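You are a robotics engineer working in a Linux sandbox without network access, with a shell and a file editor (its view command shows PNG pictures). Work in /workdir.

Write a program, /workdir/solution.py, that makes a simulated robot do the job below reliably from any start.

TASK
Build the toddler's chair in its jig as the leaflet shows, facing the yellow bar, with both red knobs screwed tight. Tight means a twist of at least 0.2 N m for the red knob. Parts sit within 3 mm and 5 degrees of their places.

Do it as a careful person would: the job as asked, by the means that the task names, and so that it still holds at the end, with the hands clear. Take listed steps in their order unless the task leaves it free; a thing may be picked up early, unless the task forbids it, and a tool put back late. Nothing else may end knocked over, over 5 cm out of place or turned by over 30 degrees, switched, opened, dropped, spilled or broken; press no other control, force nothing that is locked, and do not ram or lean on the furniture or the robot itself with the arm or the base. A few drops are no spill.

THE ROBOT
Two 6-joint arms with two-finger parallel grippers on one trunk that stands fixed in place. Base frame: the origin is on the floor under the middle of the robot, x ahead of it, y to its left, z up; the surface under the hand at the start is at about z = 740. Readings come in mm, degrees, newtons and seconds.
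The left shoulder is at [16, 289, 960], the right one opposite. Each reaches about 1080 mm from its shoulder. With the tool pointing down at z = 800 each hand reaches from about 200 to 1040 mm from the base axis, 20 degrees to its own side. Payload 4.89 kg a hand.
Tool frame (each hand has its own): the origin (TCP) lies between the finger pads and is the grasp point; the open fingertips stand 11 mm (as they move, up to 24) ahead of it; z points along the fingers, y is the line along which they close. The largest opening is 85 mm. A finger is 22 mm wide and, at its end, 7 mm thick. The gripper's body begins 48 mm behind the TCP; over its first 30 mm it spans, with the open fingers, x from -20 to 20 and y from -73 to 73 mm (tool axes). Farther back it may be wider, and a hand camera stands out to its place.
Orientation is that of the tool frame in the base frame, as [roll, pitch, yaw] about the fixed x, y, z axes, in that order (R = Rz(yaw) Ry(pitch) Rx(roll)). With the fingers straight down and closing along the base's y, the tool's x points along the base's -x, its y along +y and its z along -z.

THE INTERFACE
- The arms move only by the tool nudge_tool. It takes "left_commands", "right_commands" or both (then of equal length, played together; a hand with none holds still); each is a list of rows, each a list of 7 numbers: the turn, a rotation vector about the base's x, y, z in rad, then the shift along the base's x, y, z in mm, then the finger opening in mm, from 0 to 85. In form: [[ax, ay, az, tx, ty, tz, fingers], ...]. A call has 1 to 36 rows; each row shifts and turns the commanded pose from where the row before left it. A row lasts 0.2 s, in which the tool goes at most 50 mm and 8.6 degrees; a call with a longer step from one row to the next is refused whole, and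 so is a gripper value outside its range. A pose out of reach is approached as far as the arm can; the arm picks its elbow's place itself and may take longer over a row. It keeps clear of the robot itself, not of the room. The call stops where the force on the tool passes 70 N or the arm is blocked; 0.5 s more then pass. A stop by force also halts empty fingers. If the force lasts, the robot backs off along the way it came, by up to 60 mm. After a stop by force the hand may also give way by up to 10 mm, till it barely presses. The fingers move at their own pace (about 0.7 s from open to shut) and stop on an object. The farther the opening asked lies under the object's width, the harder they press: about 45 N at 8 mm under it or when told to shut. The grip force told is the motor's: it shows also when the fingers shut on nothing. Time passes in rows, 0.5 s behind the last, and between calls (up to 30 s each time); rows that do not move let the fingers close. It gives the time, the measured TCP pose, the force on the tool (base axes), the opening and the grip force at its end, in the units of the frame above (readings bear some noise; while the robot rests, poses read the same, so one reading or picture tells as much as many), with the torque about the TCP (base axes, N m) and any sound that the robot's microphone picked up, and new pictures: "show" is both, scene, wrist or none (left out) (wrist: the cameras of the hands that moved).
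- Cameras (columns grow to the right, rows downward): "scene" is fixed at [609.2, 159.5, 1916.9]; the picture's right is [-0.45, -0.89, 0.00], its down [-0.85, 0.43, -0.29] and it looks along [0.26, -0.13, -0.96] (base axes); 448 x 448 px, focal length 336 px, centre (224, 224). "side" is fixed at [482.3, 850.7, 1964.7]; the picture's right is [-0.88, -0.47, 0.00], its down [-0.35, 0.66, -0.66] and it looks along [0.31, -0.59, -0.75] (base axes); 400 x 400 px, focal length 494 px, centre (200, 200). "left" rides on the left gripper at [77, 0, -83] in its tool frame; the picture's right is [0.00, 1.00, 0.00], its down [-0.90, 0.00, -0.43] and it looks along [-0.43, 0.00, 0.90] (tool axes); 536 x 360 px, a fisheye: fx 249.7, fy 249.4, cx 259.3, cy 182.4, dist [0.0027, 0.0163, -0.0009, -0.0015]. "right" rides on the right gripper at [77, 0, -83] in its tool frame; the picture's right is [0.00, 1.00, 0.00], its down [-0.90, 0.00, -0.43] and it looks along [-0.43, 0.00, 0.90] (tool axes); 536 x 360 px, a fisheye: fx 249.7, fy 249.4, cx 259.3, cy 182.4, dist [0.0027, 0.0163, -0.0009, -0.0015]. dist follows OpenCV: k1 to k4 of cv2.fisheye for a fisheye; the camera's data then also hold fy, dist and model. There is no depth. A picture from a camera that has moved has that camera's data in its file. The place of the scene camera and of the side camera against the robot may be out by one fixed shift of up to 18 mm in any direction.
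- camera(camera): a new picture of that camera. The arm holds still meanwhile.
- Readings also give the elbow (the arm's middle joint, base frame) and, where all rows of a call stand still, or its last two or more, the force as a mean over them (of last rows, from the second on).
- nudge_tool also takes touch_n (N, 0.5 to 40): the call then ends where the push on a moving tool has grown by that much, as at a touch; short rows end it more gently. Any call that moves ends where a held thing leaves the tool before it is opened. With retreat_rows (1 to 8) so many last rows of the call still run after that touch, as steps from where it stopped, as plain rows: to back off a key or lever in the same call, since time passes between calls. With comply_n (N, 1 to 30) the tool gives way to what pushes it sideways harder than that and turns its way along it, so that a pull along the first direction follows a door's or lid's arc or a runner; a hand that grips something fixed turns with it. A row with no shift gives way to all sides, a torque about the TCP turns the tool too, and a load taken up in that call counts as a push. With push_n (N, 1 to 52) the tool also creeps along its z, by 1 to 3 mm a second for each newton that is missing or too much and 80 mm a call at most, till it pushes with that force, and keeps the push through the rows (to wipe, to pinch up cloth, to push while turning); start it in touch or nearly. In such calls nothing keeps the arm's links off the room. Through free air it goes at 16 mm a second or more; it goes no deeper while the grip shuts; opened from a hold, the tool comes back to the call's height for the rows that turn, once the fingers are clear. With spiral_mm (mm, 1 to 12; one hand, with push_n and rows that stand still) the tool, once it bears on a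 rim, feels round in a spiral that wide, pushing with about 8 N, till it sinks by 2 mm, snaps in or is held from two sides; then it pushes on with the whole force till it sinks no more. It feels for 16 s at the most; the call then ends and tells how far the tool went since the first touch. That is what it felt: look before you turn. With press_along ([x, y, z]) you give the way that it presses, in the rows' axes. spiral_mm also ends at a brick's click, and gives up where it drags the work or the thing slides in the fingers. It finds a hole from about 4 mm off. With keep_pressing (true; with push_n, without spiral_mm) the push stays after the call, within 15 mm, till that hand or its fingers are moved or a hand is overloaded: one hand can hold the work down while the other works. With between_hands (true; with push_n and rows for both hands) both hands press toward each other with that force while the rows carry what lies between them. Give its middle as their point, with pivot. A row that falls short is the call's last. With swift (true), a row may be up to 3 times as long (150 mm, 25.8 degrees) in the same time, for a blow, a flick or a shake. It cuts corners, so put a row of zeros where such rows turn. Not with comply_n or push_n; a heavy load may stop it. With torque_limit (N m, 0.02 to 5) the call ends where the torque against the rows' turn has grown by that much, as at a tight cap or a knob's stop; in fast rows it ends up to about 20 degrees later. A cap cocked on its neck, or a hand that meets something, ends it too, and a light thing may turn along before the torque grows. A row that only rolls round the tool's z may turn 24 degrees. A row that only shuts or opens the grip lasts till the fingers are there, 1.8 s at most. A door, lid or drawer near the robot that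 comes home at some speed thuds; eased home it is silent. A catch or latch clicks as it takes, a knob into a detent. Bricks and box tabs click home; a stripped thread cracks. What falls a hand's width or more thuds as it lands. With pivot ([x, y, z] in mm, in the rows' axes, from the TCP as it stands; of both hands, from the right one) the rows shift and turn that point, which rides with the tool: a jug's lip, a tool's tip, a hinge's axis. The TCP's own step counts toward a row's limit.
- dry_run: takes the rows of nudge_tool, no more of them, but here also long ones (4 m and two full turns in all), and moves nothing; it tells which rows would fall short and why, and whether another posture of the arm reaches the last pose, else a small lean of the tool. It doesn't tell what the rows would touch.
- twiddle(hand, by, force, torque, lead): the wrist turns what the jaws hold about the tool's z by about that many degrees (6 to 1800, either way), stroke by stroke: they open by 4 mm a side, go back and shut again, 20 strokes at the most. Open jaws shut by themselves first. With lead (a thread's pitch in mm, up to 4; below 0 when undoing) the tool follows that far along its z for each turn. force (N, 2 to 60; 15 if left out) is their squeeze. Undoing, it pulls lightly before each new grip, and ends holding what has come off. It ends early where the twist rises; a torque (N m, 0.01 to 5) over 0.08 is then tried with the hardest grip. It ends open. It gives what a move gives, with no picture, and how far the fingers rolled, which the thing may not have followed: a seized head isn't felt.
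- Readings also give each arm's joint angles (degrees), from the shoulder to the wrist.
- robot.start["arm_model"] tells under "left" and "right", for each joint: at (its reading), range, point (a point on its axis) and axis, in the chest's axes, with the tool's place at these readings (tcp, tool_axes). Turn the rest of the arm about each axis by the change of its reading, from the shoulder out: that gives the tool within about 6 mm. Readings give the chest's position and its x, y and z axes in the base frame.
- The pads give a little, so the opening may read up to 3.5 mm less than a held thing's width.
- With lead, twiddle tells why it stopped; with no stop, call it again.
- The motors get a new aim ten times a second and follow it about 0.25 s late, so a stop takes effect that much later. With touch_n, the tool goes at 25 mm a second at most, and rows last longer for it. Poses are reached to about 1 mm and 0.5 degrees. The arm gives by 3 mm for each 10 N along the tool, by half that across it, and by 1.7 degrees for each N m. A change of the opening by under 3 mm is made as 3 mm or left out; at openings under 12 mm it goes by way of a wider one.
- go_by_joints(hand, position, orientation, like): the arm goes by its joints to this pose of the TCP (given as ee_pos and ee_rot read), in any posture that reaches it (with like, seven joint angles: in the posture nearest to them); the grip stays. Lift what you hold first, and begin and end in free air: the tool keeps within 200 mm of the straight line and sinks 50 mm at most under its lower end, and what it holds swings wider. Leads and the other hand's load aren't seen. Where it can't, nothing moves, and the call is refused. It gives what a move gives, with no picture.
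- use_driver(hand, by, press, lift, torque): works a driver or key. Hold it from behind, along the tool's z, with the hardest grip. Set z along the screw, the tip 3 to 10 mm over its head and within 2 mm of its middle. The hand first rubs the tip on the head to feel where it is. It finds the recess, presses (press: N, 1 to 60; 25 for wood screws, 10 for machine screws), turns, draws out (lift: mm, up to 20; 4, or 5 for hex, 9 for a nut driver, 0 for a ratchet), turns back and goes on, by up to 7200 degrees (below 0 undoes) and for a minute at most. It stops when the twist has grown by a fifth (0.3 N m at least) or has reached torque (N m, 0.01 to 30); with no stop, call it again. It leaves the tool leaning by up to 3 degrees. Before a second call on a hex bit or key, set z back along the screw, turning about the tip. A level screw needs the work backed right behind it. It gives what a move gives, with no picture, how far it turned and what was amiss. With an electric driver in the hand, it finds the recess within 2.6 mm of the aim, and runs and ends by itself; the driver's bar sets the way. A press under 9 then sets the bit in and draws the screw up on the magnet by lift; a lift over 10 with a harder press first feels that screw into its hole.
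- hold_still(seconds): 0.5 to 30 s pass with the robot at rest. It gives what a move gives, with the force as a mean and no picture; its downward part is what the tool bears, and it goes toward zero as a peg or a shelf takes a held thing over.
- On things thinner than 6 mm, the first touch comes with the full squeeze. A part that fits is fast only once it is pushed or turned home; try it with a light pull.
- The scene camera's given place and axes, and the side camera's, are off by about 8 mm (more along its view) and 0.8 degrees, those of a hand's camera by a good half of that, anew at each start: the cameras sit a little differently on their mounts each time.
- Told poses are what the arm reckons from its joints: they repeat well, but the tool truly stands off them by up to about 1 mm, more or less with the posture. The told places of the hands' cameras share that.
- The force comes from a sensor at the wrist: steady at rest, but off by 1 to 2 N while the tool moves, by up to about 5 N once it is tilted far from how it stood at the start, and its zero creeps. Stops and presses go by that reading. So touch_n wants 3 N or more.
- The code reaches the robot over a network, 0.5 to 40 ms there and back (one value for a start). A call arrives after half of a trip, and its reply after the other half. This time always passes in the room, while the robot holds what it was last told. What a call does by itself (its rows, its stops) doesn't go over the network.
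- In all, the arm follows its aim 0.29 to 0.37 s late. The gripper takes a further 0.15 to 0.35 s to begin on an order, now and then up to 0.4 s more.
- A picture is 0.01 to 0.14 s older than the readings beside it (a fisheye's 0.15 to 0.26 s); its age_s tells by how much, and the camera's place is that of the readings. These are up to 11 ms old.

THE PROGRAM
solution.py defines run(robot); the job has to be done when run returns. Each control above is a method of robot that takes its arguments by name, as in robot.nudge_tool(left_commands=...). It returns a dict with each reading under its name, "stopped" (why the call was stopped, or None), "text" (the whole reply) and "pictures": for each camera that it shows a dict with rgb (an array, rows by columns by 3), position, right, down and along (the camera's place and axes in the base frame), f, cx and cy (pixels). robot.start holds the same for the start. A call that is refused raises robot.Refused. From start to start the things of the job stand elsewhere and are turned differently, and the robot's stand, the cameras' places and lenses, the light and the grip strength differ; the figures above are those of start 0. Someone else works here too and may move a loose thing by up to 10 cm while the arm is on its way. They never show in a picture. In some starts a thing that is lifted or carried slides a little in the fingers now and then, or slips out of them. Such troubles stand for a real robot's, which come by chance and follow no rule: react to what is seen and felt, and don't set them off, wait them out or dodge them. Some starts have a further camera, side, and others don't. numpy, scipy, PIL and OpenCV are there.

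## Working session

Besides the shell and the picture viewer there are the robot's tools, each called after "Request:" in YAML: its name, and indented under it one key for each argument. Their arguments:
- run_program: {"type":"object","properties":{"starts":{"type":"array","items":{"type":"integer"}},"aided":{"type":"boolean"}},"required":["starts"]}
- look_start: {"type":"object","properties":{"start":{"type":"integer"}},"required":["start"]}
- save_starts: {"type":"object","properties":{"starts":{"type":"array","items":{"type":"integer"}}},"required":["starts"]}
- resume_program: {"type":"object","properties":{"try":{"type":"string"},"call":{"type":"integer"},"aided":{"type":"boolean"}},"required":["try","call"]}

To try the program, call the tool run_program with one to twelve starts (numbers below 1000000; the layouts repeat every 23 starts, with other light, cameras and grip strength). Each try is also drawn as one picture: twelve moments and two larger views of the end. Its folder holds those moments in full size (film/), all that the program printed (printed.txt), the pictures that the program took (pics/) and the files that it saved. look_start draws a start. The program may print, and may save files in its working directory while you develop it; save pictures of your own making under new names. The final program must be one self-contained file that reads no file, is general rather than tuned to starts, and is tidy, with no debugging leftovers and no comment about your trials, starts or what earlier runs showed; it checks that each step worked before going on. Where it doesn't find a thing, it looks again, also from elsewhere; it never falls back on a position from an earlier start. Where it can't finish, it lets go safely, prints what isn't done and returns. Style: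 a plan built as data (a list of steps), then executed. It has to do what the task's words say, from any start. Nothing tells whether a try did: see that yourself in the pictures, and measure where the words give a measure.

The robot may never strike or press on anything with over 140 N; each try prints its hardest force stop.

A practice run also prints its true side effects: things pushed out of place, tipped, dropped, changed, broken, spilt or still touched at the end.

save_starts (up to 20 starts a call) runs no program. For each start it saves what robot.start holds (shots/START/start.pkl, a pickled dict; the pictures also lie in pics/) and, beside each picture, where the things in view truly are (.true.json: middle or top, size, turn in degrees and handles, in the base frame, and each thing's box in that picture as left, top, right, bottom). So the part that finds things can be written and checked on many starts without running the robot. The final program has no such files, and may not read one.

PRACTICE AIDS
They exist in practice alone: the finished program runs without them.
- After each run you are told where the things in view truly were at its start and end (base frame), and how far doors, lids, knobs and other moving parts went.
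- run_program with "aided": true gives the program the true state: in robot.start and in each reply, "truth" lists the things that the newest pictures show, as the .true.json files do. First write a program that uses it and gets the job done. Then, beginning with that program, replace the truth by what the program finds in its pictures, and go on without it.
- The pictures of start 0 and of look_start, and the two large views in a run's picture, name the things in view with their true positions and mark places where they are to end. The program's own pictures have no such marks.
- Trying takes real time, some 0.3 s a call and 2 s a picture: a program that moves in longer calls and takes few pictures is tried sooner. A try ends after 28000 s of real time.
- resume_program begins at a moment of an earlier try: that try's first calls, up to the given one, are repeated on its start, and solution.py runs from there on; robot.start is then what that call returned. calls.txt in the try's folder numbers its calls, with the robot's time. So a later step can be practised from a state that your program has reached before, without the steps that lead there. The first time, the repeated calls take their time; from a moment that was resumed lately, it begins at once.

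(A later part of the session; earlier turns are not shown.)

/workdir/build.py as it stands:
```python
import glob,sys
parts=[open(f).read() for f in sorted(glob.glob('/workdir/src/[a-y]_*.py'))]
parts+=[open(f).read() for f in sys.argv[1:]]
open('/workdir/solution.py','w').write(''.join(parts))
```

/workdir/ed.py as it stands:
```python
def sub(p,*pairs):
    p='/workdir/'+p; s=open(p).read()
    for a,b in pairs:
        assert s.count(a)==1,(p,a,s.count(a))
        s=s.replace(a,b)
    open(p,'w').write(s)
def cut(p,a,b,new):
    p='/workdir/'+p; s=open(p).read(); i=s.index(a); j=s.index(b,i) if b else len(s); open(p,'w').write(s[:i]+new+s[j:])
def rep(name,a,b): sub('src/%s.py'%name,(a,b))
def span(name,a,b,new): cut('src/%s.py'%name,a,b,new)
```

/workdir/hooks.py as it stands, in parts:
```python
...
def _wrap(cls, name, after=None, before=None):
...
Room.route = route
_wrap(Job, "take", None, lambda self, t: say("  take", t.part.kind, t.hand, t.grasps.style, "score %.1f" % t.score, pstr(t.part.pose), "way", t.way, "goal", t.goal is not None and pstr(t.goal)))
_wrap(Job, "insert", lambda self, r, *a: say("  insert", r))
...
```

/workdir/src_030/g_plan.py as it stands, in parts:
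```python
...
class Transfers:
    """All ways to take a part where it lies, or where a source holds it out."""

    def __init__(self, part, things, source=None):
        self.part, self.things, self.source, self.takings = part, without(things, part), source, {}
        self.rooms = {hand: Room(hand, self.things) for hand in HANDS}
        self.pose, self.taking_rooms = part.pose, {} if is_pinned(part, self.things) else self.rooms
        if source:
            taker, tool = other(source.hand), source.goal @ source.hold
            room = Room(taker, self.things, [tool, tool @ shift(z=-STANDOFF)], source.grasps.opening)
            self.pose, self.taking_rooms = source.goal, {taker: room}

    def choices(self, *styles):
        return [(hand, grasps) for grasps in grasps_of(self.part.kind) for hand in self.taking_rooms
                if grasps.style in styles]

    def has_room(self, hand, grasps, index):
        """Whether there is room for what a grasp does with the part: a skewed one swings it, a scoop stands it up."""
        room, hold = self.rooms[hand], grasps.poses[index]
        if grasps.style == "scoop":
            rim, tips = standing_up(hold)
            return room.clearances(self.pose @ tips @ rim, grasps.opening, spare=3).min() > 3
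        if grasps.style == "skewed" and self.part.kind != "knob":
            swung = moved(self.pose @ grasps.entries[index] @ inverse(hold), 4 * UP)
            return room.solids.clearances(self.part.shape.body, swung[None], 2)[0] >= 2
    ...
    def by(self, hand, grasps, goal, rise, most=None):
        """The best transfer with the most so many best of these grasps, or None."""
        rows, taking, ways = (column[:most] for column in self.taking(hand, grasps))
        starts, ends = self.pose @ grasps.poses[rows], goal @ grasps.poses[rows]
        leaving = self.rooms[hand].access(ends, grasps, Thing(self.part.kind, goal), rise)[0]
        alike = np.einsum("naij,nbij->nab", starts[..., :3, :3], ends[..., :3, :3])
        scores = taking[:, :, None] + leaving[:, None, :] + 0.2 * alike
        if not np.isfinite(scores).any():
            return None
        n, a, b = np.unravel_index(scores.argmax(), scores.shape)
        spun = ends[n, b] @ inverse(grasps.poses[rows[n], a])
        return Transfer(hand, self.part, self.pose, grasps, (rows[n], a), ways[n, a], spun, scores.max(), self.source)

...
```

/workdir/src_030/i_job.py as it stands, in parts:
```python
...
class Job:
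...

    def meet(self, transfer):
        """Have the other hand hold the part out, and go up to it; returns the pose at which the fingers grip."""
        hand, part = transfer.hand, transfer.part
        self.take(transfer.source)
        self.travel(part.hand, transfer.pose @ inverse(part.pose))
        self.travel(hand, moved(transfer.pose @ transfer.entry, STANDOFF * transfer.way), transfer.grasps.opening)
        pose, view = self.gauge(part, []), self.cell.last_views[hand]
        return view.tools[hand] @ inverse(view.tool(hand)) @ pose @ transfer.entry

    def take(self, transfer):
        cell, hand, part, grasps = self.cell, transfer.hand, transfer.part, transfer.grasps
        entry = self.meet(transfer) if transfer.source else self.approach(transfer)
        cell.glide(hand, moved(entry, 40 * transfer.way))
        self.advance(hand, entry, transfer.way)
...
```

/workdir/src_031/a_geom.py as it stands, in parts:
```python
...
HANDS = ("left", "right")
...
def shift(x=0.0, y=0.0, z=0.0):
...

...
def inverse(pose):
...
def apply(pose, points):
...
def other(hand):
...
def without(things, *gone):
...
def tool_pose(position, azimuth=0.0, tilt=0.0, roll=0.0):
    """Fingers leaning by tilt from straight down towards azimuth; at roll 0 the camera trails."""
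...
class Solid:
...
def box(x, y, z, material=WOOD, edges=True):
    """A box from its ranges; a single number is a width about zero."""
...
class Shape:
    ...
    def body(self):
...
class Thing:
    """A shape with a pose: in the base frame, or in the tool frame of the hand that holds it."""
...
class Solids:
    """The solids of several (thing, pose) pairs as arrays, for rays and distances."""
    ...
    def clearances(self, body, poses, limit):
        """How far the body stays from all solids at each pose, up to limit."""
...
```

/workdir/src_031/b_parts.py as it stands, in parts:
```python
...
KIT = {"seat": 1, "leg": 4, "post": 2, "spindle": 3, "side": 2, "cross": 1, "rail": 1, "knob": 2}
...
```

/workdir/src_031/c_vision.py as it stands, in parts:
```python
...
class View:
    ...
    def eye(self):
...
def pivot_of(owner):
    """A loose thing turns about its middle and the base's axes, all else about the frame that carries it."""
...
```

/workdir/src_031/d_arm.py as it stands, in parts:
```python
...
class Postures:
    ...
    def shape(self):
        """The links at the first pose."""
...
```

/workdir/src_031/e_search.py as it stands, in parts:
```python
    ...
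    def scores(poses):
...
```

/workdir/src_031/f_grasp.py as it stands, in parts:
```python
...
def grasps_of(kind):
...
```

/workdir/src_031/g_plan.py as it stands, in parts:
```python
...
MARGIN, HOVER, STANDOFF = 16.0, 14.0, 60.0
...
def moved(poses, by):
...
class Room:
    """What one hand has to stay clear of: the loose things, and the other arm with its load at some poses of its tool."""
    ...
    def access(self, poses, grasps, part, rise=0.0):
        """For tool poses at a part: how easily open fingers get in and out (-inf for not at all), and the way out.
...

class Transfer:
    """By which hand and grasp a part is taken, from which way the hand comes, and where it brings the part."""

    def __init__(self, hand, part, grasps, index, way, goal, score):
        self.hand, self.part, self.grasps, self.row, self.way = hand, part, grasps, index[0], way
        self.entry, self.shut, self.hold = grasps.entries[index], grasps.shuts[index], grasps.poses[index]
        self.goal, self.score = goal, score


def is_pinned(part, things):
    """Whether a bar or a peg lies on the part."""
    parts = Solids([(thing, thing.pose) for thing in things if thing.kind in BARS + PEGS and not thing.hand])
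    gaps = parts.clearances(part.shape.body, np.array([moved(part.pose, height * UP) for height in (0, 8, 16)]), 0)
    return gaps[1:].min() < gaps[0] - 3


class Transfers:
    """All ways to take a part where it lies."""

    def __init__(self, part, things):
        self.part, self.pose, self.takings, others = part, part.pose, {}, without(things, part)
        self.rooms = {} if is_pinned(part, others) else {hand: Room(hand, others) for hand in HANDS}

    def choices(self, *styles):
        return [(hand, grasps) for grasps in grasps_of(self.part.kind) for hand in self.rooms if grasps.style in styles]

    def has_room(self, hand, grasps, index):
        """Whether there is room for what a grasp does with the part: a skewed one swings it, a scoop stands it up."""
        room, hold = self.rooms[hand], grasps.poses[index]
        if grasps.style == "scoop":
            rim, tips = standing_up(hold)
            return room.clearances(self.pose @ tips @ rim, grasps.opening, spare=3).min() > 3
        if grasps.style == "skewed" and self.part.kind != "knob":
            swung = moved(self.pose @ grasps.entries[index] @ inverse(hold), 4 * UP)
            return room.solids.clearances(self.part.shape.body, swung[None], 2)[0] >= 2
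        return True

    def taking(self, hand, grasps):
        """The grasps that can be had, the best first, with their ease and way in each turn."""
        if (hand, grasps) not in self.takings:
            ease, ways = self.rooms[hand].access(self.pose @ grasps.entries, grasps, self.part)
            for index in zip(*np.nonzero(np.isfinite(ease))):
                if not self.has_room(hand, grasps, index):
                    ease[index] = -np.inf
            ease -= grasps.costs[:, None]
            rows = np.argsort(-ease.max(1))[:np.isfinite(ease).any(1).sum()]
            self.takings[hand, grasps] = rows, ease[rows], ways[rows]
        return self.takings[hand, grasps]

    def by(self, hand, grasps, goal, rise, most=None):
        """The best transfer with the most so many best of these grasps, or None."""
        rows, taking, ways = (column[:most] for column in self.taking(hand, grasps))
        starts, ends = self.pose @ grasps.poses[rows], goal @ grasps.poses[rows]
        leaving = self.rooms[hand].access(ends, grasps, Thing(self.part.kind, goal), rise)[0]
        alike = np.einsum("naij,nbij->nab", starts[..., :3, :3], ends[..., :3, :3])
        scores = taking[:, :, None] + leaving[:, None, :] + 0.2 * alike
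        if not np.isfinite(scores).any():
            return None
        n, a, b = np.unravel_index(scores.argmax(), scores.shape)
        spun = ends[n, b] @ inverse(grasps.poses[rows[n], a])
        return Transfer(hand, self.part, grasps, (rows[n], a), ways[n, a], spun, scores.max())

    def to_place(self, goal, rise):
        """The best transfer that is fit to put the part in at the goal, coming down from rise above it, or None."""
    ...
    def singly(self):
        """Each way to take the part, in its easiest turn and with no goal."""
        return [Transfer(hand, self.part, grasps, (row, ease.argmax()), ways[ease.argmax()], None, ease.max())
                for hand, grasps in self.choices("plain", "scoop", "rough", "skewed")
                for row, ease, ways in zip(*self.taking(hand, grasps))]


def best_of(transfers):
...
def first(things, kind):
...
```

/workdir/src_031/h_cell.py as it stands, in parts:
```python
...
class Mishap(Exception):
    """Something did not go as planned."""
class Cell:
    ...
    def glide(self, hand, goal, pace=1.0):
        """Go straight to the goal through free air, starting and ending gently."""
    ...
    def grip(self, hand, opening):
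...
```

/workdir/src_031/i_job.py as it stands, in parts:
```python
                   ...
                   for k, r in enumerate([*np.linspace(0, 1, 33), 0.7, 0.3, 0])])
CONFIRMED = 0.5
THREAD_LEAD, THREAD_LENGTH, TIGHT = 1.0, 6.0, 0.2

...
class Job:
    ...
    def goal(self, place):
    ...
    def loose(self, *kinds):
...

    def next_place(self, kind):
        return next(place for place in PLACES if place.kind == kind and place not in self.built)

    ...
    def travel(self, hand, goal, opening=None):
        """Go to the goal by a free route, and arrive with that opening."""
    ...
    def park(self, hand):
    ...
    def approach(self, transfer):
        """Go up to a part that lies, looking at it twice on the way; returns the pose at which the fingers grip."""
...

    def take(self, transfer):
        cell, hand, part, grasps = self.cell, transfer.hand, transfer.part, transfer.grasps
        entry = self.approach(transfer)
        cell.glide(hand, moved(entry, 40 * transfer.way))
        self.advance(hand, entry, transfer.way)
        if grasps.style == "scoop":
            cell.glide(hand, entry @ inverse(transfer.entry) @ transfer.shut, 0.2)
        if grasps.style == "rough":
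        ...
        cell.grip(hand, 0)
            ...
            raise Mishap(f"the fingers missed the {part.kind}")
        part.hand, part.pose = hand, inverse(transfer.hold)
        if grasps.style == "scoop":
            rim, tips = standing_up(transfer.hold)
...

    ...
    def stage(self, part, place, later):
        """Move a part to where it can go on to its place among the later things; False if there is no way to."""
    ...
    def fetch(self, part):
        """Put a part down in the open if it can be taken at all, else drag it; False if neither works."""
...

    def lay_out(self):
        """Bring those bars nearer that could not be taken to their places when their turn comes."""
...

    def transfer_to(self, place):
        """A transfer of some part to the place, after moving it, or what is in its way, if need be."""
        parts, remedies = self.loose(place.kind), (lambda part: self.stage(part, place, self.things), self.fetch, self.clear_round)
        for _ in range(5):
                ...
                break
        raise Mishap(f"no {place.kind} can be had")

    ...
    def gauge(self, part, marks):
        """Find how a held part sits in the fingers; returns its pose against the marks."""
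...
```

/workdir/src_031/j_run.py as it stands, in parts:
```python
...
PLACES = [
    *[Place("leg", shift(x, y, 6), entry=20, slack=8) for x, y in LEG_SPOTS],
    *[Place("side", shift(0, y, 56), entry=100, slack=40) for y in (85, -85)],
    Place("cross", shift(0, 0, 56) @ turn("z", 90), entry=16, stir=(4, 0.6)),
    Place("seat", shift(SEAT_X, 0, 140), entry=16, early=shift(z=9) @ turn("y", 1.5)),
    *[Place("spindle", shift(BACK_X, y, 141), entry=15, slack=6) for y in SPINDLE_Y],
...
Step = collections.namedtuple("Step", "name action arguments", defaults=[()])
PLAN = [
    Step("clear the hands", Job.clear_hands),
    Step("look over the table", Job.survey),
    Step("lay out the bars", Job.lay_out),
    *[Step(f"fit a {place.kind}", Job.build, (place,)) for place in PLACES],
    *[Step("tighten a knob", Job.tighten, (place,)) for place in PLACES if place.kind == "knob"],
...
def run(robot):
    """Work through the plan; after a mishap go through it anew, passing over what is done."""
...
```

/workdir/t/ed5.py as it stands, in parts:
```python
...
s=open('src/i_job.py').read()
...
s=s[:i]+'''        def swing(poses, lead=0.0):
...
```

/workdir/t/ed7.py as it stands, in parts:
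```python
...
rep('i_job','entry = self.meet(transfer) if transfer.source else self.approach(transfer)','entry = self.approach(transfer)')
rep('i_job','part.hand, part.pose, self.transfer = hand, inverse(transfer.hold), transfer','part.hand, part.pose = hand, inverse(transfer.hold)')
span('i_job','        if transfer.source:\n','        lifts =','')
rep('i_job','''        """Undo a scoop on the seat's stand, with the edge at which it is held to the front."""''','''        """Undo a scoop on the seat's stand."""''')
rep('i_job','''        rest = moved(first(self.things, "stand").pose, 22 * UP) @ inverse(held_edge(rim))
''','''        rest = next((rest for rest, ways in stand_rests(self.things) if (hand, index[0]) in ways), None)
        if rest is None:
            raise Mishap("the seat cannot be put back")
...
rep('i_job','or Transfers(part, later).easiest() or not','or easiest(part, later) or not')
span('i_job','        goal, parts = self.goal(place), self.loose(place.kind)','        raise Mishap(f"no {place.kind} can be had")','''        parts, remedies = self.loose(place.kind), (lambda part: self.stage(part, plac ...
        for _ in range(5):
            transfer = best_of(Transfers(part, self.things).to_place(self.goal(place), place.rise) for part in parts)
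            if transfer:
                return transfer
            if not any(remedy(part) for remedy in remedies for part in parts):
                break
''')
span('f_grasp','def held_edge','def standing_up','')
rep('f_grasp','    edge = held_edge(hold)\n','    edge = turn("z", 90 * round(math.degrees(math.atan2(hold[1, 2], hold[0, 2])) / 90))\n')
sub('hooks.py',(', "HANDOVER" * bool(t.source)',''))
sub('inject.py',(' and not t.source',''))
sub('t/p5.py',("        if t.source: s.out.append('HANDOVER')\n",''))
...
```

```bash
cd /workdir && cat > /tmp/e1.py <<'EOF'
from ed import *
span('g_plan','class Transfer:','def is_pinned','''class Transfer:
    """How one hand takes a part at a pose, where it brings it, and the transfer that holds it out to that hand."""

    def __init__(self, hand, part, pose, grasps, index, way, goal, score, source=None):
        self.hand, self.part, self.pose, self.grasps, self.way = hand, part, pose, grasps, way
        self.entry, self.shut, self.hold = grasps.entries[index], grasps.shuts[index], grasps.poses[index]
        self.row, self.goal, self.score, self.source = index[0], goal, score, source


''')
span('g_plan','    """All ways to take a part where it lies."""','    def has_room','''    """All ways to take a part where it lies, or where a source holds it out."""

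    def __init__(self, part, things, source=None):
        self.part, self.things, self.source, self.takings = part, without(things, part), source, {}
        self.rooms = {hand: Room(hand, self.things) for hand in HANDS}
        self.pose, self.taking_rooms = part.pose, {} if is_pinned(part, self.things) else self.rooms
        if source:
            taker, tool = other(source.hand), source.goal @ source.hold
            room = Room(taker, self.things, [tool, tool @ shift(z=-STANDOFF)], source.grasps.opening)
            self.pose, self.taking_rooms = source.goal, {taker: room}

    def choices(self, *styles):
        return [(hand, grasps) for grasps in grasps_of(self.part.kind) for hand in self.taking_rooms
                if grasps.style in styles]

''')
rep('g_plan','ease, ways = self.rooms[hand].access(self.pose @ grasps.entries, grasps, self.part)',
 'lying = Thing(self.part.kind, self.pose)\n            ease, ways = self.taking_rooms[hand].access(self.pose @ grasps.entries, grasps, lying)')
rep('g_plan','return Transfer(hand, self.part, grasps, (rows[n], a), ways[n, a], spun, scores.max())',
 'return Transfer(hand, self.part, self.pose, grasps, (rows[n], a), ways[n, a], spun, scores.max(), self.source)')
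rep('g_plan','''Transfer(hand, self.part, grasps, (row, ease.argmax()), ways[ease.argmax()], None, ease.max())
                for hand, grasps in self.choices("plain", "scoop", "rough", "skewed")
                for row, ease, ways in zip(*self.taking(hand, grasps))]
''','''Transfer(hand, self.part, self.pose, grasps, (row, ease.argmax()), ways[ease.argmax()], None, ease.max())
                for hand, grasps in self.choices("plain", "scoop", "rough", "skewed")
                for row, ease, ways in zip(*self.taking(hand, grasps))]

    def offers(self):
        """Transfers, picked at random, that hold the part out over the table towards the other hand."""
        rng, middle = np.random.default_rng(0), self.part.shape.body.middle
        choices = [choice for choice in self.choices("plain") if len(self.taking(*choice)[0])]
        for _ in range(1500 if choices and self.part.kind != "seat" else 0):
            hand, grasps = choices[rng.integers(len(choices))]
            rows, ease, ways = self.taking(hand, grasps)
            n = int(len(rows) * rng.random() ** 2)
            index, (azimuth, tilt, roll) = (rows[n], ease[n].argmax()), rng.uniform((0, 20, -180), (110, 110, 180))
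            load = Thing(self.part.kind, inverse(grasps.poses[index]))
            shown = tool_pose((0, 0, 0), -azimuth if hand == "left" else azimuth, tilt, roll) @ load.pose
            shown = moved(shown, rng.uniform((670, -250, 930), (760, 250, 1120)) - apply(shown, middle))
            tools = shown @ grasps.poses[index] @ np.array([shift(), shift(z=-STANDOFF)])
            if self.rooms[hand].clearances(tools, grasps.opening, load, spare=30).min() >= MARGIN:
                yield Transfer(hand, self.part, self.pose, grasps, index, ways[n, index[1]], shown, ease[n].max())

    def by_both_hands(self, goal, rise):
        """A transfer to a place for which one hand passes the part to the other, or None."""
        onward = (Transfers(self.part, self.things, offer).to_place(goal, rise) for offer in self.offers())
        found = itertools.islice(filter(None, itertools.islice(onward, 250)), 12)
        return max(found, key=lambda transfer: transfer.score + transfer.source.score, default=None)
''')
rep('i_job','''    def take(self, transfer):
        cell, hand, part, grasps = self.cell, transfer.hand, transfer.part, transfer.grasps
        entry = self.approach(transfer)
''','''    def meet(self, transfer):
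        """Have the other hand hold the part out, and go up to it; returns the pose at which the fingers grip."""
        hand, part = transfer.hand, transfer.part
        self.take(transfer.source)
        self.travel(part.hand, transfer.pose @ inverse(part.pose))
        self.travel(hand, moved(transfer.pose @ transfer.entry, STANDOFF * transfer.way), transfer.grasps.opening)
        pose, view = self.gauge(part, []), self.cell.last_views[hand]
        return view.tools[hand] @ inverse(view.tool(hand)) @ pose @ transfer.entry

    def take(self, transfer):
        cell, hand, part, grasps = self.cell, transfer.hand, transfer.part, transfer.grasps
        entry = self.meet(transfer) if transfer.source else self.approach(transfer)
''')
rep('i_job','''        part.hand, part.pose = hand, inverse(transfer.hold)
''','''        part.hand, part.pose, self.transfer = hand, inverse(transfer.hold), transfer
        if transfer.source:
            cell.grip(other(hand), transfer.source.grasps.opening)
            cell.glide(other(hand), cell.aims[other(hand)] @ shift(z=-STANDOFF), 0.5)
            return self.park(other(hand))
''')
span('i_job','        parts, remedies = self.loose(place.kind)','        raise Mishap(f"no {place.kind} can be had")','''        goal, parts = self.goal(place), self.loose(place.kind)
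        for _ in range(5):
            options = [Transfers(part, self.things) for part in parts]
            transfer = best_of(option.to_place(goal, place.rise) for option in options)
            if transfer is None and any(self.stage(part, place, self.things) for part in parts):
                continue
            transfer = transfer or best_of(option.by_both_hands(goal, place.rise) for option in options)
            if transfer:
                return transfer
            if not any(remedy(part) for remedy in (self.fetch, self.clear_round) for part in parts):
                break
''')
EOF
PYTHONPATH=/workdir python /tmp/e1.py && grep -n "MISHAP\|DROP\|INSPECTED\|^STEP" runs/031_start59/log.txt | cut -c1-150 | head -60; cat resume.py; cat py
```

```text
1:STEP clear the hands call 0 real 0 cpu 0 cams ['[0. 0. 0.] rpy[0. 0. 0.]', '[0. 0. 0.] rpy[0. 0. 0.]']
4:STEP look over the table call 3 real 3 cpu 0 cams ['[0. 0. 0.] rpy[0. 0. 0.]', '[0. 0. 0.] rpy[0. 0. 0.]']
54:STEP lay out the bars call 25 real 203 cpu 33 cams ['[-0.7  4.2 -1.6] rpy[ 0.4 -0.2  0.2]', '[0.6 1.9 3.3] rpy[-0.9  0.1  0. ]']
75:STEP fit a leg call 41 real 293 cpu 46 cams ['[-0.7  4.2 -1.6] rpy[ 0.4 -0.2  0.2]', '[0.6 1.9 3.3] rpy[-0.9  0.1  0. ]']
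104:STEP fit a leg call 64 real 367 cpu 55 cams ['[-0.9  4.  -1.5] rpy[ 0.4 -0.2  0.2]', '[0.4 2.1 3.5] rpy[-0.9  0.1  0.1]']
133:STEP fit a leg call 87 real 431 cpu 64 cams ['[-1.   3.9 -1.4] rpy[ 0.4 -0.2  0.2]', '[0.4 2.2 3.5] rpy[-0.9  0.1  0.1]']
168:STEP fit a leg call 116 real 494 cpu 73 cams ['[-1.   4.  -1.3] rpy[ 0.4 -0.2  0.2]', '[0.6 1.8 3.1] rpy[-0.9  0.2  0.1]']
196:STEP fit a side call 138 real 549 cpu 80 cams ['[-0.9  3.9 -1.4] rpy[ 0.3 -0.2  0.2]', '[0.5 1.5 3. ] rpy[-0.9  0.2  0.1]']
231:STEP fit a side call 168 real 643 cpu 94 cams ['[-0.8  3.7 -1.2] rpy[ 0.4 -0.2  0.2]', '[0.5 1.7 3.6] rpy[-0.9  0.1  0. ]']
248:MISHAP the fingers missed the side
249:STEP clear the hands call 181 real 662 cpu 97 cams ['[-0.8  3.7 -1.2] rpy[ 0.4 -0.2  0.2]', '[0.5 1.7 3.6] rpy[-0.9  0.1  0. ]']
252:STEP look over the table call 184 real 665 cpu 97 cams ['[-0.8  3.7 -1.2] rpy[ 0.4 -0.2  0.2]', '[0.5 1.7 3.6] rpy[-0.9  0.1  0. ]']
301:  INSPECTED side True [ 680.  -219.7  740.3] rpy[ 0.2  0.  19.8] true [681.0, -219.0, 748.0] tilt 0 err [-1. -1.  0.] lean 0
302:STEP lay out the bars call 213 real 791 cpu 127 cams ['[-0.8  3.7 -1.2] rpy[ 0.4 -0.2  0.2]', '[0.5 1.7 3.6] rpy[-0.9  0.1  0. ]']
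303:STEP fit a side call 213 real 794 cpu 128 cams ['[-0.8  3.7 -1.2] rpy[ 0.4 -0.2  0.2]', '[0.5 1.7 3.6] rpy[-0.9  0.1  0. ]']
332:STEP fit a cross call 237 real 859 cpu 137 cams ['[-1.   3.6 -1. ] rpy[ 0.4 -0.2  0.3]', '[0.4 1.4 3.5] rpy[-0.9  0.   0. ]']
347:DROP cross from [1004.8  450.   789.7] rpy[-0.3 -0.  71.4] jig [799.  49.]
349:MISHAP the part slipped out of the fingers
350:STEP clear the hands call 251 real 882 cpu 140 cams ['[-1.   3.6 -1. ] rpy[ 0.4 -0.2  0.3]', '[0.4 1.4 3.5] rpy[-0.9  0.   0. ]']
353:STEP look over the table call 254 real 886 cpu 140 cams ['[-1.   3.6 -1. ] rpy[ 0.4 -0.2  0.3]', '[0.4 1.4 3.5] rpy[-0.9  0.   0. ]']
399:  INSPECTED cross True [978.6 457.9 752.3] rpy[89.4 -0.  71.7] true [987.0, 456.0, 752.0] tilt 90 err [-1. -1.  0.] lean 89
400:STEP lay out the bars call 283 real 1047 cpu 173 cams ['[-1.   3.6 -1. ] rpy[ 0.4 -0.2  0.3]', '[0.4 1.4 3.5] rpy[-0.9  0.   0. ]']
401:STEP fit a cross call 283 real 1145 cpu 204 cams ['[-1.   3.6 -1. ] rpy[ 0.4 -0.2  0.3]', '[0.4 1.4 3.5] rpy[-0.9  0.   0. ]']
488:MISHAP the part slipped out of the fingers
489:STEP clear the hands call 347 real 2057 cpu 491 cams ['[-1.   3.6 -1. ] rpy[ 0.4 -0.2  0.3]', '[0.4 1.4 3.5] rpy[-0.9  0.   0. ]']
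492:STEP look over the table call 350 real 2061 cpu 491 cams ['[-1.   3.6 -1. ] rpy[ 0.4 -0.2  0.3]', '[0.4 1.4 3.5] rpy[-0.9  0.   0. ]']
538:  INSPECTED cross True [ 660.3 -170.8  751.7] rpy[ 91.1  -0.2 -88.8] true [652.0, -171.0, 752.0] tilt 90 err [ 0. -0. -0.] lean 91
539:STEP lay out the bars call 379 real 2148 cpu 522 cams ['[-1.   3.6 -1. ] rpy[ 0.4 -0.2  0.3]', '[0.4 1.4 3.5] rpy[-0.9  0.   0. ]']
540:STEP fit a cross call 379 real 2218 cpu 572 cams ['[-1.   3.6 -1. ] rpy[ 0.4 -0.2  0.3]', '[0.4 1.4 3.5] rpy[-0.9  0.   0. ]']
635:MISHAP no cross can be had
636:STEP clear the hands call 448 real 2646 cpu 860 cams ['[-1.   3.6 -1. ] rpy[ 0.4 -0.2  0.3]', '[0.4 1.4 3.5] rpy[-0.9  0.   0. ]']
639:STEP look over the table call 451 real 2650 cpu 860 cams ['[-1.   3.6 -1. ] rpy[ 0.4 -0.2  0.3]', '[0.4 1.4 3.5] rpy[-0.9  0.   0. ]']
675:STEP lay out the bars call 473 real 2669 cpu 863 cams ['[-1.   3.6 -1. ] rpy[ 0.4 -0.2  0.3]', '[0.4 1.4 3.5] rpy[-0.9  0.   0. ]']
676:STEP fit a cross call 473 real 2723 cpu 916 cams ['[-1.   3.6 -1. ] rpy[ 0.4 -0.2  0.3]', '[0.4 1.4 3.5] rpy[-0.9  0.   0. ]']
706:MISHAP the part slipped out of the fingers
707:STEP clear the hands call 494 real 2869 cpu 1024 cams ['[-1.   3.6 -1. ] rpy[ 0.4 -0.2  0.3]', '[0.4 1.4 3.5] rpy[-0.9  0.   0. ]']
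710:STEP look over the table call 497 real 2872 cpu 1024 cams ['[-1.   3.6 -1. ] rpy[ 0.4 -0.2  0.3]', '[0.4 1.4 3.5] rpy[-0.9  0.   0. ]']
756:  INSPECTED cross True [ 672.9 -173.2  739.7] rpy[-0.4  0.1 89.3] true [673.0, -173.0, 748.0] tilt 0 err [-0. -0. -0.] lean 0
757:STEP lay out the bars call 526 real 2937 cpu 1055 cams ['[-1.   3.6 -1. ] rpy[ 0.4 -0.2  0.3]', '[0.4 1.4 3.5] rpy[-0.9  0.   0. ]']
758:STEP fit a cross call 526 real 2938 cpu 1056 cams ['[-1.   3.6 -1. ] rpy[ 0.4 -0.2  0.3]', '[0.4 1.4 3.5] rpy[-0.9  0.   0. ]']
789:STEP fit a seat call 551 real 2984 cpu 1068 cams ['[-1.1  3.5 -1. ] rpy[ 0.4 -0.2  0.4]', '[0.1 1.4 3.5] rpy[-1.   0.1  0. ]']
811:DROP seat from [808.4  49.6 910.9] rpy[0.  1.1 0.1] jig [799.  49.]
813:MISHAP the part slipped out of the fingers
814:STEP clear the hands call 572 real 3023 cpu 1069 cams ['[-1.1  3.5 -1. ] rpy[ 0.4 -0.2  0.4]', '[0.1 1.4 3.5] rpy[-1.   0.1  0. ]']
830:STEP look over the table call 587 real 3051 cpu 1069 cams ['[-1.1  3.5 -1. ] rpy[ 0.4 -0.2  0.4]', '[0.1 1.4 3.5] rpy[-1.   0.1  0. ]']
864:STEP lay out the bars call 609 real 3070 cpu 1072 cams ['[-1.1  3.5 -1. ] rpy[ 0.4 -0.2  0.4]', '[0.1 1.4 3.5] rpy[-1.   0.1  0. ]']
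865:STEP fit a seat call 609 real 3070 cpu 1072 cams ['[-1.1  3.5 -1. ] rpy[ 0.4 -0.2  0.4]', '[0.1 1.4 3.5] rpy[-1.   0.1  0. ]']
906:STEP fit a spindle call 644 real 3125 cpu 1079 cams ['[-1.4  3.5 -0.9] rpy[ 0.4 -0.2  0.4]', '[0.2 1.5 3.5] rpy[-1.   0.1  0. ]']
940:STEP fit a spindle call 672 real 3168 cpu 1087 cams ['[-1.3  3.6 -0.6] rpy[ 0.4 -0.2  0.4]', '[0.2 1.2 3.5] rpy[-1.   0.1  0. ]']
970:STEP fit a spindle call 696 real 3211 cpu 1095 cams ['[-1.3  3.7 -0.5] rpy[ 0.4 -0.2  0.3]', '[0.6 1.1 3.6] rpy[-1.1  0.1  0. ]']
984:DROP spindle from [882.6 -58.1 961.5] rpy[-0.1  0.  15. ] jig [799.  49.]
986:MISHAP the part slipped out of the fingers
987:STEP clear the hands call 709 real 3228 cpu 1097 cams ['[-1.3  3.7 -0.5] rpy[ 0.4 -0.2  0.3]', '[0.6 1.1 3.6] rpy[-1.1  0.1  0. ]']
990:STEP look over the table call 712 real 3232 cpu 1097 cams ['[-1.3  3.7 -0.5] rpy[ 0.4 -0.2  0.3]', '[0.6 1.1 3.6] rpy[-1.1  0.1  0. ]']
1032:  INSPECTED spindle True [ 867.9 -300.2  770.4] rpy[ 88.8   0.  176.2] true [874.0, -210.0, 772.0] tilt 91 err [-0. -0.  0.] lean 88
1033:STEP lay out the bars call 741 real 3284 cpu 1117 cams ['[-1.3  3.7 -0.5] rpy[ 0.4 -0.2  0.3]', '[0.6 1.1 3.6] rpy[-1.1  0.1  0. ]']
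1034:STEP fit a spindle call 741 real 3284 cpu 1117 cams ['[-1.3  3.7 -0.5] rpy[ 0.4 -0.2  0.3]', '[0.6 1.1 3.6] rpy[-1.1  0.1  0. ]']
1081:STEP fit a post call 780 real 3362 cpu 1141 cams ['[-1.2  3.8 -0.4] rpy[ 0.4 -0.2  0.3]', '[0.7 1.1 3.5] rpy[-1.   0.1  0. ]']
1113:STEP fit a post call 806 real 3402 cpu 1147 cams ['[-1.1  3.8 -0.5] rpy[ 0.4 -0.3  0.3]', '[0.5 1.1 3.9] rpy[-1.1  0.1  0. ]']
1144:STEP fit a rail call 831 real 3438 cpu 1152 cams ['[-1.2  3.8 -0.5] rpy[ 0.4 -0.3  0.3]', '[0.4 1.  3.9] rpy[-1.   0.1  0. ]']


# ---- resume from a logged state ----
_STATE = pickle.loads(__import__("base64").b64decode("@@"))
def _restore(self, r, robot):
    st = _STATE
    self.things = [Thing(k, p, None if sol is None else Shape([Solid(a, b, c, False, False) for a, b, c in sol]), h) for k, p, h, sol in st["things"]]
    self.built = {PLACES[i]: self.things[j] for i, j in st["built"].items()}
    for h, (p, c) in st["cams"].items(): self.cell.cameras[h].pose = p; self.cell.cameras[h].table_colour = c
    self.surveys = 1; _N[0] = st["call"]
_wrap(Job, "__init__", _restore)
#!/bin/bash
PYTHONPATH=$PYTHONPATH:/workdir OMP_NUM_THREADS=1 OPENBLAS_NUM_THREADS=1 exec python "$@"
```

```bash
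cd /workdir && for s in 79 57; do echo == $s; grep -n "MISHAP\|DROP\|INSPECTED\|^STEP" runs/031_start$s/log.txt | sed 's/cams.*//' | cut -c1-170 | head -40; done
```

```text
== 79
1:STEP clear the hands call 0 real 0 cpu 0 
4:STEP look over the table call 3 real 3 cpu 1 
54:STEP lay out the bars call 25 real 212 cpu 33 
118:STEP fit a leg call 76 real 424 cpu 67 
149:STEP fit a leg call 101 real 488 cpu 77 
184:STEP fit a leg call 130 real 560 cpu 87 
213:STEP fit a leg call 153 real 609 cpu 95 
244:STEP fit a side call 178 real 656 cpu 103 
277:STEP fit a side call 206 real 743 cpu 114 
309:STEP fit a cross call 233 real 823 cpu 124 
326:DROP cross from [729.5   0.1 925.7] rpy[-0.  -0.2 90.3] jig [799.   1.]
328:MISHAP the part slipped out of the fingers
329:STEP clear the hands call 249 real 849 cpu 127 
332:STEP look over the table call 252 real 852 cpu 127 
378:  INSPECTED cross True [729.3   1.9 888.2] rpy[ -0.3   0.  -89.7] true [730.0, 0.0, 896.0] tilt 0 err [-1.  2.  0.] lean 0
379:STEP lay out the bars call 281 real 988 cpu 160 
393:DROP rail from [701.7 -19.  944.2] rpy[-0.1  0.  89.7] jig [799.   1.]
395:MISHAP the part slipped out of the fingers
396:STEP clear the hands call 294 real 1044 cpu 169 
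399:STEP look over the table call 297 real 1047 cpu 169 
449:  INSPECTED cross True [660.8  -3.4 751.2] rpy[87.4  0.1 82.9] true [668.0, -5.0, 752.0] tilt 90 err [ 1.  1. -0.] lean 87
460:  INSPECTED rail True [772.3  37.7 846.2] rpy[179.7  -0.1  96.5] true [772.0, 37.0, 829.0] tilt 180 err [0. 1. 0.] lean 179
461:STEP lay out the bars call 336 real 1306 cpu 230 
462:STEP fit a cross call 336 real 1544 cpu 305 
559:MISHAP no cross can be had
560:STEP clear the hands call 407 real 2255 cpu 578 
563:STEP look over the table call 410 real 2258 cpu 578 
599:STEP lay out the bars call 432 real 2277 cpu 581 
600:STEP fit a cross call 432 real 2378 cpu 660 
692:MISHAP no cross can be had
693:STEP clear the hands call 498 real 2755 cpu 933 
696:STEP look over the table call 501 real 2758 cpu 933 
732:STEP lay out the bars call 523 real 2778 cpu 936 
733:STEP fit a cross call 523 real 2859 cpu 1016 
778:MISHAP the cross is not where it was
779:STEP clear the hands call 554 real 3076 cpu 1182 
782:STEP look over the table call 557 real 3079 cpu 1182 
829:  INSPECTED cross True [ 597.8 -147.7  752.5] rpy[ 91.5   0.  -92.1] true [590.0, -147.0, 752.0] tilt 90 err [-0. -0.  0.] lean 91
830:STEP lay out the bars call 586 real 3144 cpu 1216 
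831:STEP fit a cross call 586 real 3244 cpu 1315 
== 57
1:STEP clear the hands call 0 real 0 cpu 1 
4:STEP look over the table call 3 real 3 cpu 1 
54:STEP lay out the bars call 25 real 217 cpu 33 
67:DROP cross from [736.1 -68.4 971.2] rpy[ -0.2   0.2 139.5] jig [799.   0.]
69:MISHAP the part slipped out of the fingers
70:STEP clear the hands call 37 real 268 cpu 41 
73:STEP look over the table call 40 real 271 cpu 41 
124:  INSPECTED cross True [756.8 -88.3 783.1] rpy[179.7  -0.1 -12.4] true [757.0, -89.0, 774.0] tilt 180 err [-0.  1.  1.] lean 179
125:STEP lay out the bars call 70 real 429 cpu 74 
126:STEP fit a leg call 70 real 538 cpu 109 
158:STEP fit a leg call 96 real 596 cpu 120 
190:STEP fit a leg call 122 real 652 cpu 128 
219:STEP fit a leg call 145 real 713 cpu 136 
246:MISHAP the arm fell short
247:STEP clear the hands call 166 real 771 cpu 143 
251:MISHAP the arm fell short
252:STEP clear the hands call 169 real 793 cpu 147 
263:STEP look over the table call 179 real 825 cpu 151 
303:STEP lay out the bars call 201 real 853 cpu 155 
304:STEP fit a leg call 201 real 964 cpu 189 
341:MISHAP the leg is not home
342:STEP clear the hands call 233 real 1037 cpu 197 
346:STEP look over the table call 237 real 1042 cpu 197 
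402:  INSPECTED leg False [693.9 -43.9 779.8] rpy[ -88.5  -53.1 -113.1] true [669.0, -63.0, 775.0] tilt 98 err [94. -9.  6.] lean 89
413:  INSPECTED cross False [635.7 -47.8 761. ] rpy[  1.3  -8.8 -23.5] true [756.0, -66.0, 779.0] tilt 90 err [-121.   19.  -10.] lean 8
467:  INSPECTED leg False [693.5 -42.1 781. ] rpy[ -88.6  -70.3 -113.6] true [669.0, -63.0, 775.0] tilt 98 err [94. -7.  7.] lean 89
478:  INSPECTED cross False [635.7 -51.1 767.4] rpy[-15.2 -12.4 -23. ] true [756.0, -66.0, 779.0] tilt 90 err [-121.   17.   -4.] lean 19
479:STEP lay out the bars call 317 real 1450 cpu 291 
480:STEP fit a leg call 317 real 1453 cpu 292 
481:MISHAP no leg can be had
482:STEP clear the hands call 317 real 1453 cpu 292 
483:STEP look over the table call 318 real 1455 cpu 292 
537:  INSPECTED leg False [693.6 -41.3 781.3] rpy[ -91.1  -54.4 -111.4] true [669.0, -63.0, 775.0] tilt 98 err [94. -7.  6.] lean 90
547:  INSPECTED cross False [635.8 -42.4 777.8] rpy[151.7  -9.3 -24.2] true [756.0, -66.0, 779.0] tilt 90 err [-121.   20.   -8.] lean 150
601:  INSPECTED leg True [692.1 -42.5 783.8] rpy[90.6 -0.  69.2] true [669.0, -63.0, 775.0] tilt 98 err [93. -6.  8.] lean 90
611:  INSPECTED cross False [636.3 -47.1 760. ] rpy[ -2.1   9.4 155.8] true [756.0, -66.0, 779.0] tilt 90 err [-121.   19.  -11.] lean 9
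612:STEP lay out the bars call 396 real 1888 cpu 398 
613:STEP fit a leg call 396 real 1890 cpu 400 
622:MISHAP the leg is not where it was
623:STEP clear the hands call 401 real 1898 cpu 401 
```

```bash
cd /workdir && cat > /tmp/e1.py <<'EOF'
from ed import *
rep('i_job','''    def next_place(self, kind):''','''    def strays(self):
        """The loose parts that lie on the jig or on the chair."""
        over_jig = Solids([(Thing("room", np.eye(4), CHAIR_ROOM), first(self.things, "jig").pose)])
        return [part for part in self.loose(*KIT) if over_jig.clearances(part.shape.body, part.pose[None], 1)[0] < 0]

    def next_place(self, kind):''')
rep('i_job','''CONFIRMED = 0.5
''','''CHAIR_ROOM = Shape([box(200, 230, (28, 500))])
CONFIRMED = 0.5
''')
rep('i_job','''    def lay_out(self):''','''    def clear_jig(self):
        """Take off what lies loose on the jig or on the chair, unless its turn has come."""
        due = [place.kind for place in without(PLACES, *self.built)][:1]
        for part in sorted(self.strays(), key=lambda part: -pivot_of(part)[2, 3]):
            if part.kind not in due and not self.fetch(part):
                raise Mishap(f"a {part.kind} cannot be got off the jig")

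    def lay_out(self):''')
rep('i_job','goal, parts = self.goal(place), self.loose(place.kind)',
 'goal, parts = self.goal(place), [part for part in self.strays() if part.kind == place.kind] or self.loose(place.kind)')
rep('j_run','''    Step("lay out the bars"''','''    Step("clear the jig", Job.clear_jig),
    Step("lay out the bars"''')
EOF
PYTHONPATH=/workdir python /tmp/e1.py
cat > mkres.py <<'EOF'
# mkres.py run_dir:call[:lastkind] ... [extra.py]: build a program that resumes with the state logged at the look before that call
import sys,glob,pickle,base64,subprocess,re
states=[]
for a in sys.argv[1:]:
    if a.endswith('.py'): continue
    d,call,*last=a.split(':'); call=int(call)
    f=[f for f in sorted(glob.glob(f'runs/{d}/look*.pkl')) if int(f[-8:-4])<=call][-1]
    st=pickle.load(open(f,'rb')); t=st['reply']['time']; st={k:st[k] for k in('things','built','cams')}; st.update(call=call,time=t,last=last)
    states.append(st); print(f,len(st['built']),t)
open('/workdir/v/res.py','w').write(open('resume.py').read().replace('@@',base64.b64encode(pickle.dumps(states,2)).decode()))
subprocess.run(['python','build.py','hooks.py','v/res.py',*[a for a in sys.argv[1:] if a.endswith('.py')]])
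EOF
cat > resume.py <<'EOF'


# ---- resume from a logged state ----
_STATES = pickle.loads(__import__("base64").b64decode("@@"))
def _restore(self, r, robot):
    st = min(_STATES, key=lambda st: abs(st["time"] - robot.start["time"]))
    self.things = [Thing(k, p, None if sol is None else Shape([Solid(a, b, c, False, False) for a, b, c in sol]), h) for k, p, h, sol in st["things"]]
    self.built = {PLACES[i]: self.things[j] for i, j in st["built"].items()}
    for h, (p, c) in st["cams"].items(): self.cell.cameras[h].pose = p; self.cell.cameras[h].table_colour = c
    self.surveys = 1; _N[0] = st["call"]
    if st["last"]: PLAN[:] = PLAN[:1 + max(k for k, s in enumerate(PLAN) if s.name == "fit a " + st["last"][0])]
_wrap(Job, "__init__", _restore)
EOF
sed -i 's/"way", t.way, "goal"/"source" if t.source else "", "way", t.way, "goal"/' hooks.py
for s in "59 283" "79 336" "57 70"; do set -- $s; grep -n "^ *$2[ .:]\|^ *$(($2-1))[ .:]\|^ *$(($2+1))[ .:]" runs/031_start$1/calls.txt | cut -c1-120; grep "#$2 " runs/031_start$1/log.txt | cut -c1-100; done; head -3 runs/031_start59/calls.txt
```

```text
282:282 740.2 s camera
283:283 744.7 s nudge_tool
284:284 776.5 s nudge_tool
    #283 745s l 19  [ 560.1  479.6 1120.2] rpy[-179.6    9.7  179.8] dev [ 0.1 -0.4  0.2] [-0.39  0.
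335:335 879.0 s camera
336:336 884.3 s nudge_tool
337:337 915.9 s nudge_tool
    #336 884s l 23  [ 559.9  479.4 1120.1] rpy[179.8  10.  179.9] dev [-0.1 -0.6  0.1] [ 0.2  -0.   
69:69 203.9 s camera
70:70 209.6 s nudge_tool
71:71 241.2 s nudge_tool
    #70 210s l 25  [ 559.7  480.2 1119.9] rpy[ 180.     9.9 -179.7] dev [-0.3  0.2 -0.1] [-0.   0.1 
1 3.5 s hold_still
2 6.8 s nudge_tool
3 9.5 s nudge_tool
```

```bash
cd /workdir && python mkres.py 031_start59:283:cross 031_start79:336:rail 031_start57:70:cross && python -m pyflakes solution.py 2>/dev/null | head
```

```text
runs/031_start59/look0282.pkl 6 740.2
runs/031_start79/look0335.pkl 6 879.0
runs/031_start57/look0069.pkl 0 203.9
```

Request:
resume_program:
  try: "031_start59"
  call: 283
  aided: true

```text
start 59: the program ran to its end; ended at 914 s after 62 calls; force stops 0; side effects: none; picture: runs/032_start59/film.png
truly, at the start (base frame, mm): turned chair leg middle [844.0, -118.0, 823.0], turned -90.0 degrees; turned chair leg middle [844.0, -184.0, 823.0], turned -90.0 degrees; turned chair leg middle [844.0, -250.0, 823.0], turned -90.0 degrees; turned chair leg middle [844.0, -316.0, 823.0], turned -90.0 degrees; bored side stretcher middle [628.0, -139.0, 748.0], turned -67.0 degrees; bored side stretcher middle [696.0, -306.0, 748.0], turned -160.0 degrees; notched cross stretcher middle [1006.0, 451.0, 748.0], turned -109.0 degrees; bored chair seat middle [790.0, 340.0, 770.0], turned -90.0 degrees; square back post middle [916.0, -118.0, 852.0], turned -90.0 degrees; square back post middle [916.0, -184.0, 852.0], turned -90.0 degrees; round back spindle middle [916.0, -255.0, 837.0], turned -90.0 degrees; round back spindle middle [916.0, -317.0, 837.0], turned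 -90.0 degrees; round back spindle middle [916.0, -379.0, 837.0], turned -90.0 degrees; thick top rail middle [1010.0, 38.0, 757.0], turned -113.0 degrees; red knob middle [853.0, -369.0, 774.0], turned -107.0 degrees; red knob middle [784.0, -382.0, 774.0], turned -90.0 degrees
truly, at the end (base frame, mm): turned chair leg middle [870.0, 135.0, 821.0], turned -91.0 degrees; turned chair leg middle [870.0, -35.0, 821.0], turned -92.0 degrees; turned chair leg middle [730.0, -35.0, 821.0], turned -89.0 degrees; turned chair leg middle [730.0, 135.0, 821.0], turned -92.0 degrees; bored side stretcher middle [800.0, 135.0, 804.0], turned 0.0 degrees; bored side stretcher middle [800.0, -35.0, 804.0], turned -180.0 degrees; notched cross stretcher middle [800.0, 50.0, 804.0], turned -90.0 degrees; bored chair seat middle [790.0, 340.0, 770.0], turned -90.0 degrees; square back post middle [916.0, -118.0, 852.0], turned -90.0 degrees; square back post middle [916.0, -184.0, 852.0], turned -90.0 degrees; round back spindle middle [916.0, -255.0, 837.0], turned -90.0 degrees; round back spindle middle [916.0, -317.0, 837.0], turned -90.0 degrees; round back spindle middle [916.0, -379.0, 837.0], turned -90.0 degrees; thick top rail middle [826.0, 564.0, 757.0], turned -30.0 degrees; red knob middle [853.0, -369.0, 774.0], turned -107.0 degrees; red knob middle [784.0, -382.0, 774.0], turned -90.0 degrees
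The chair is built.
```

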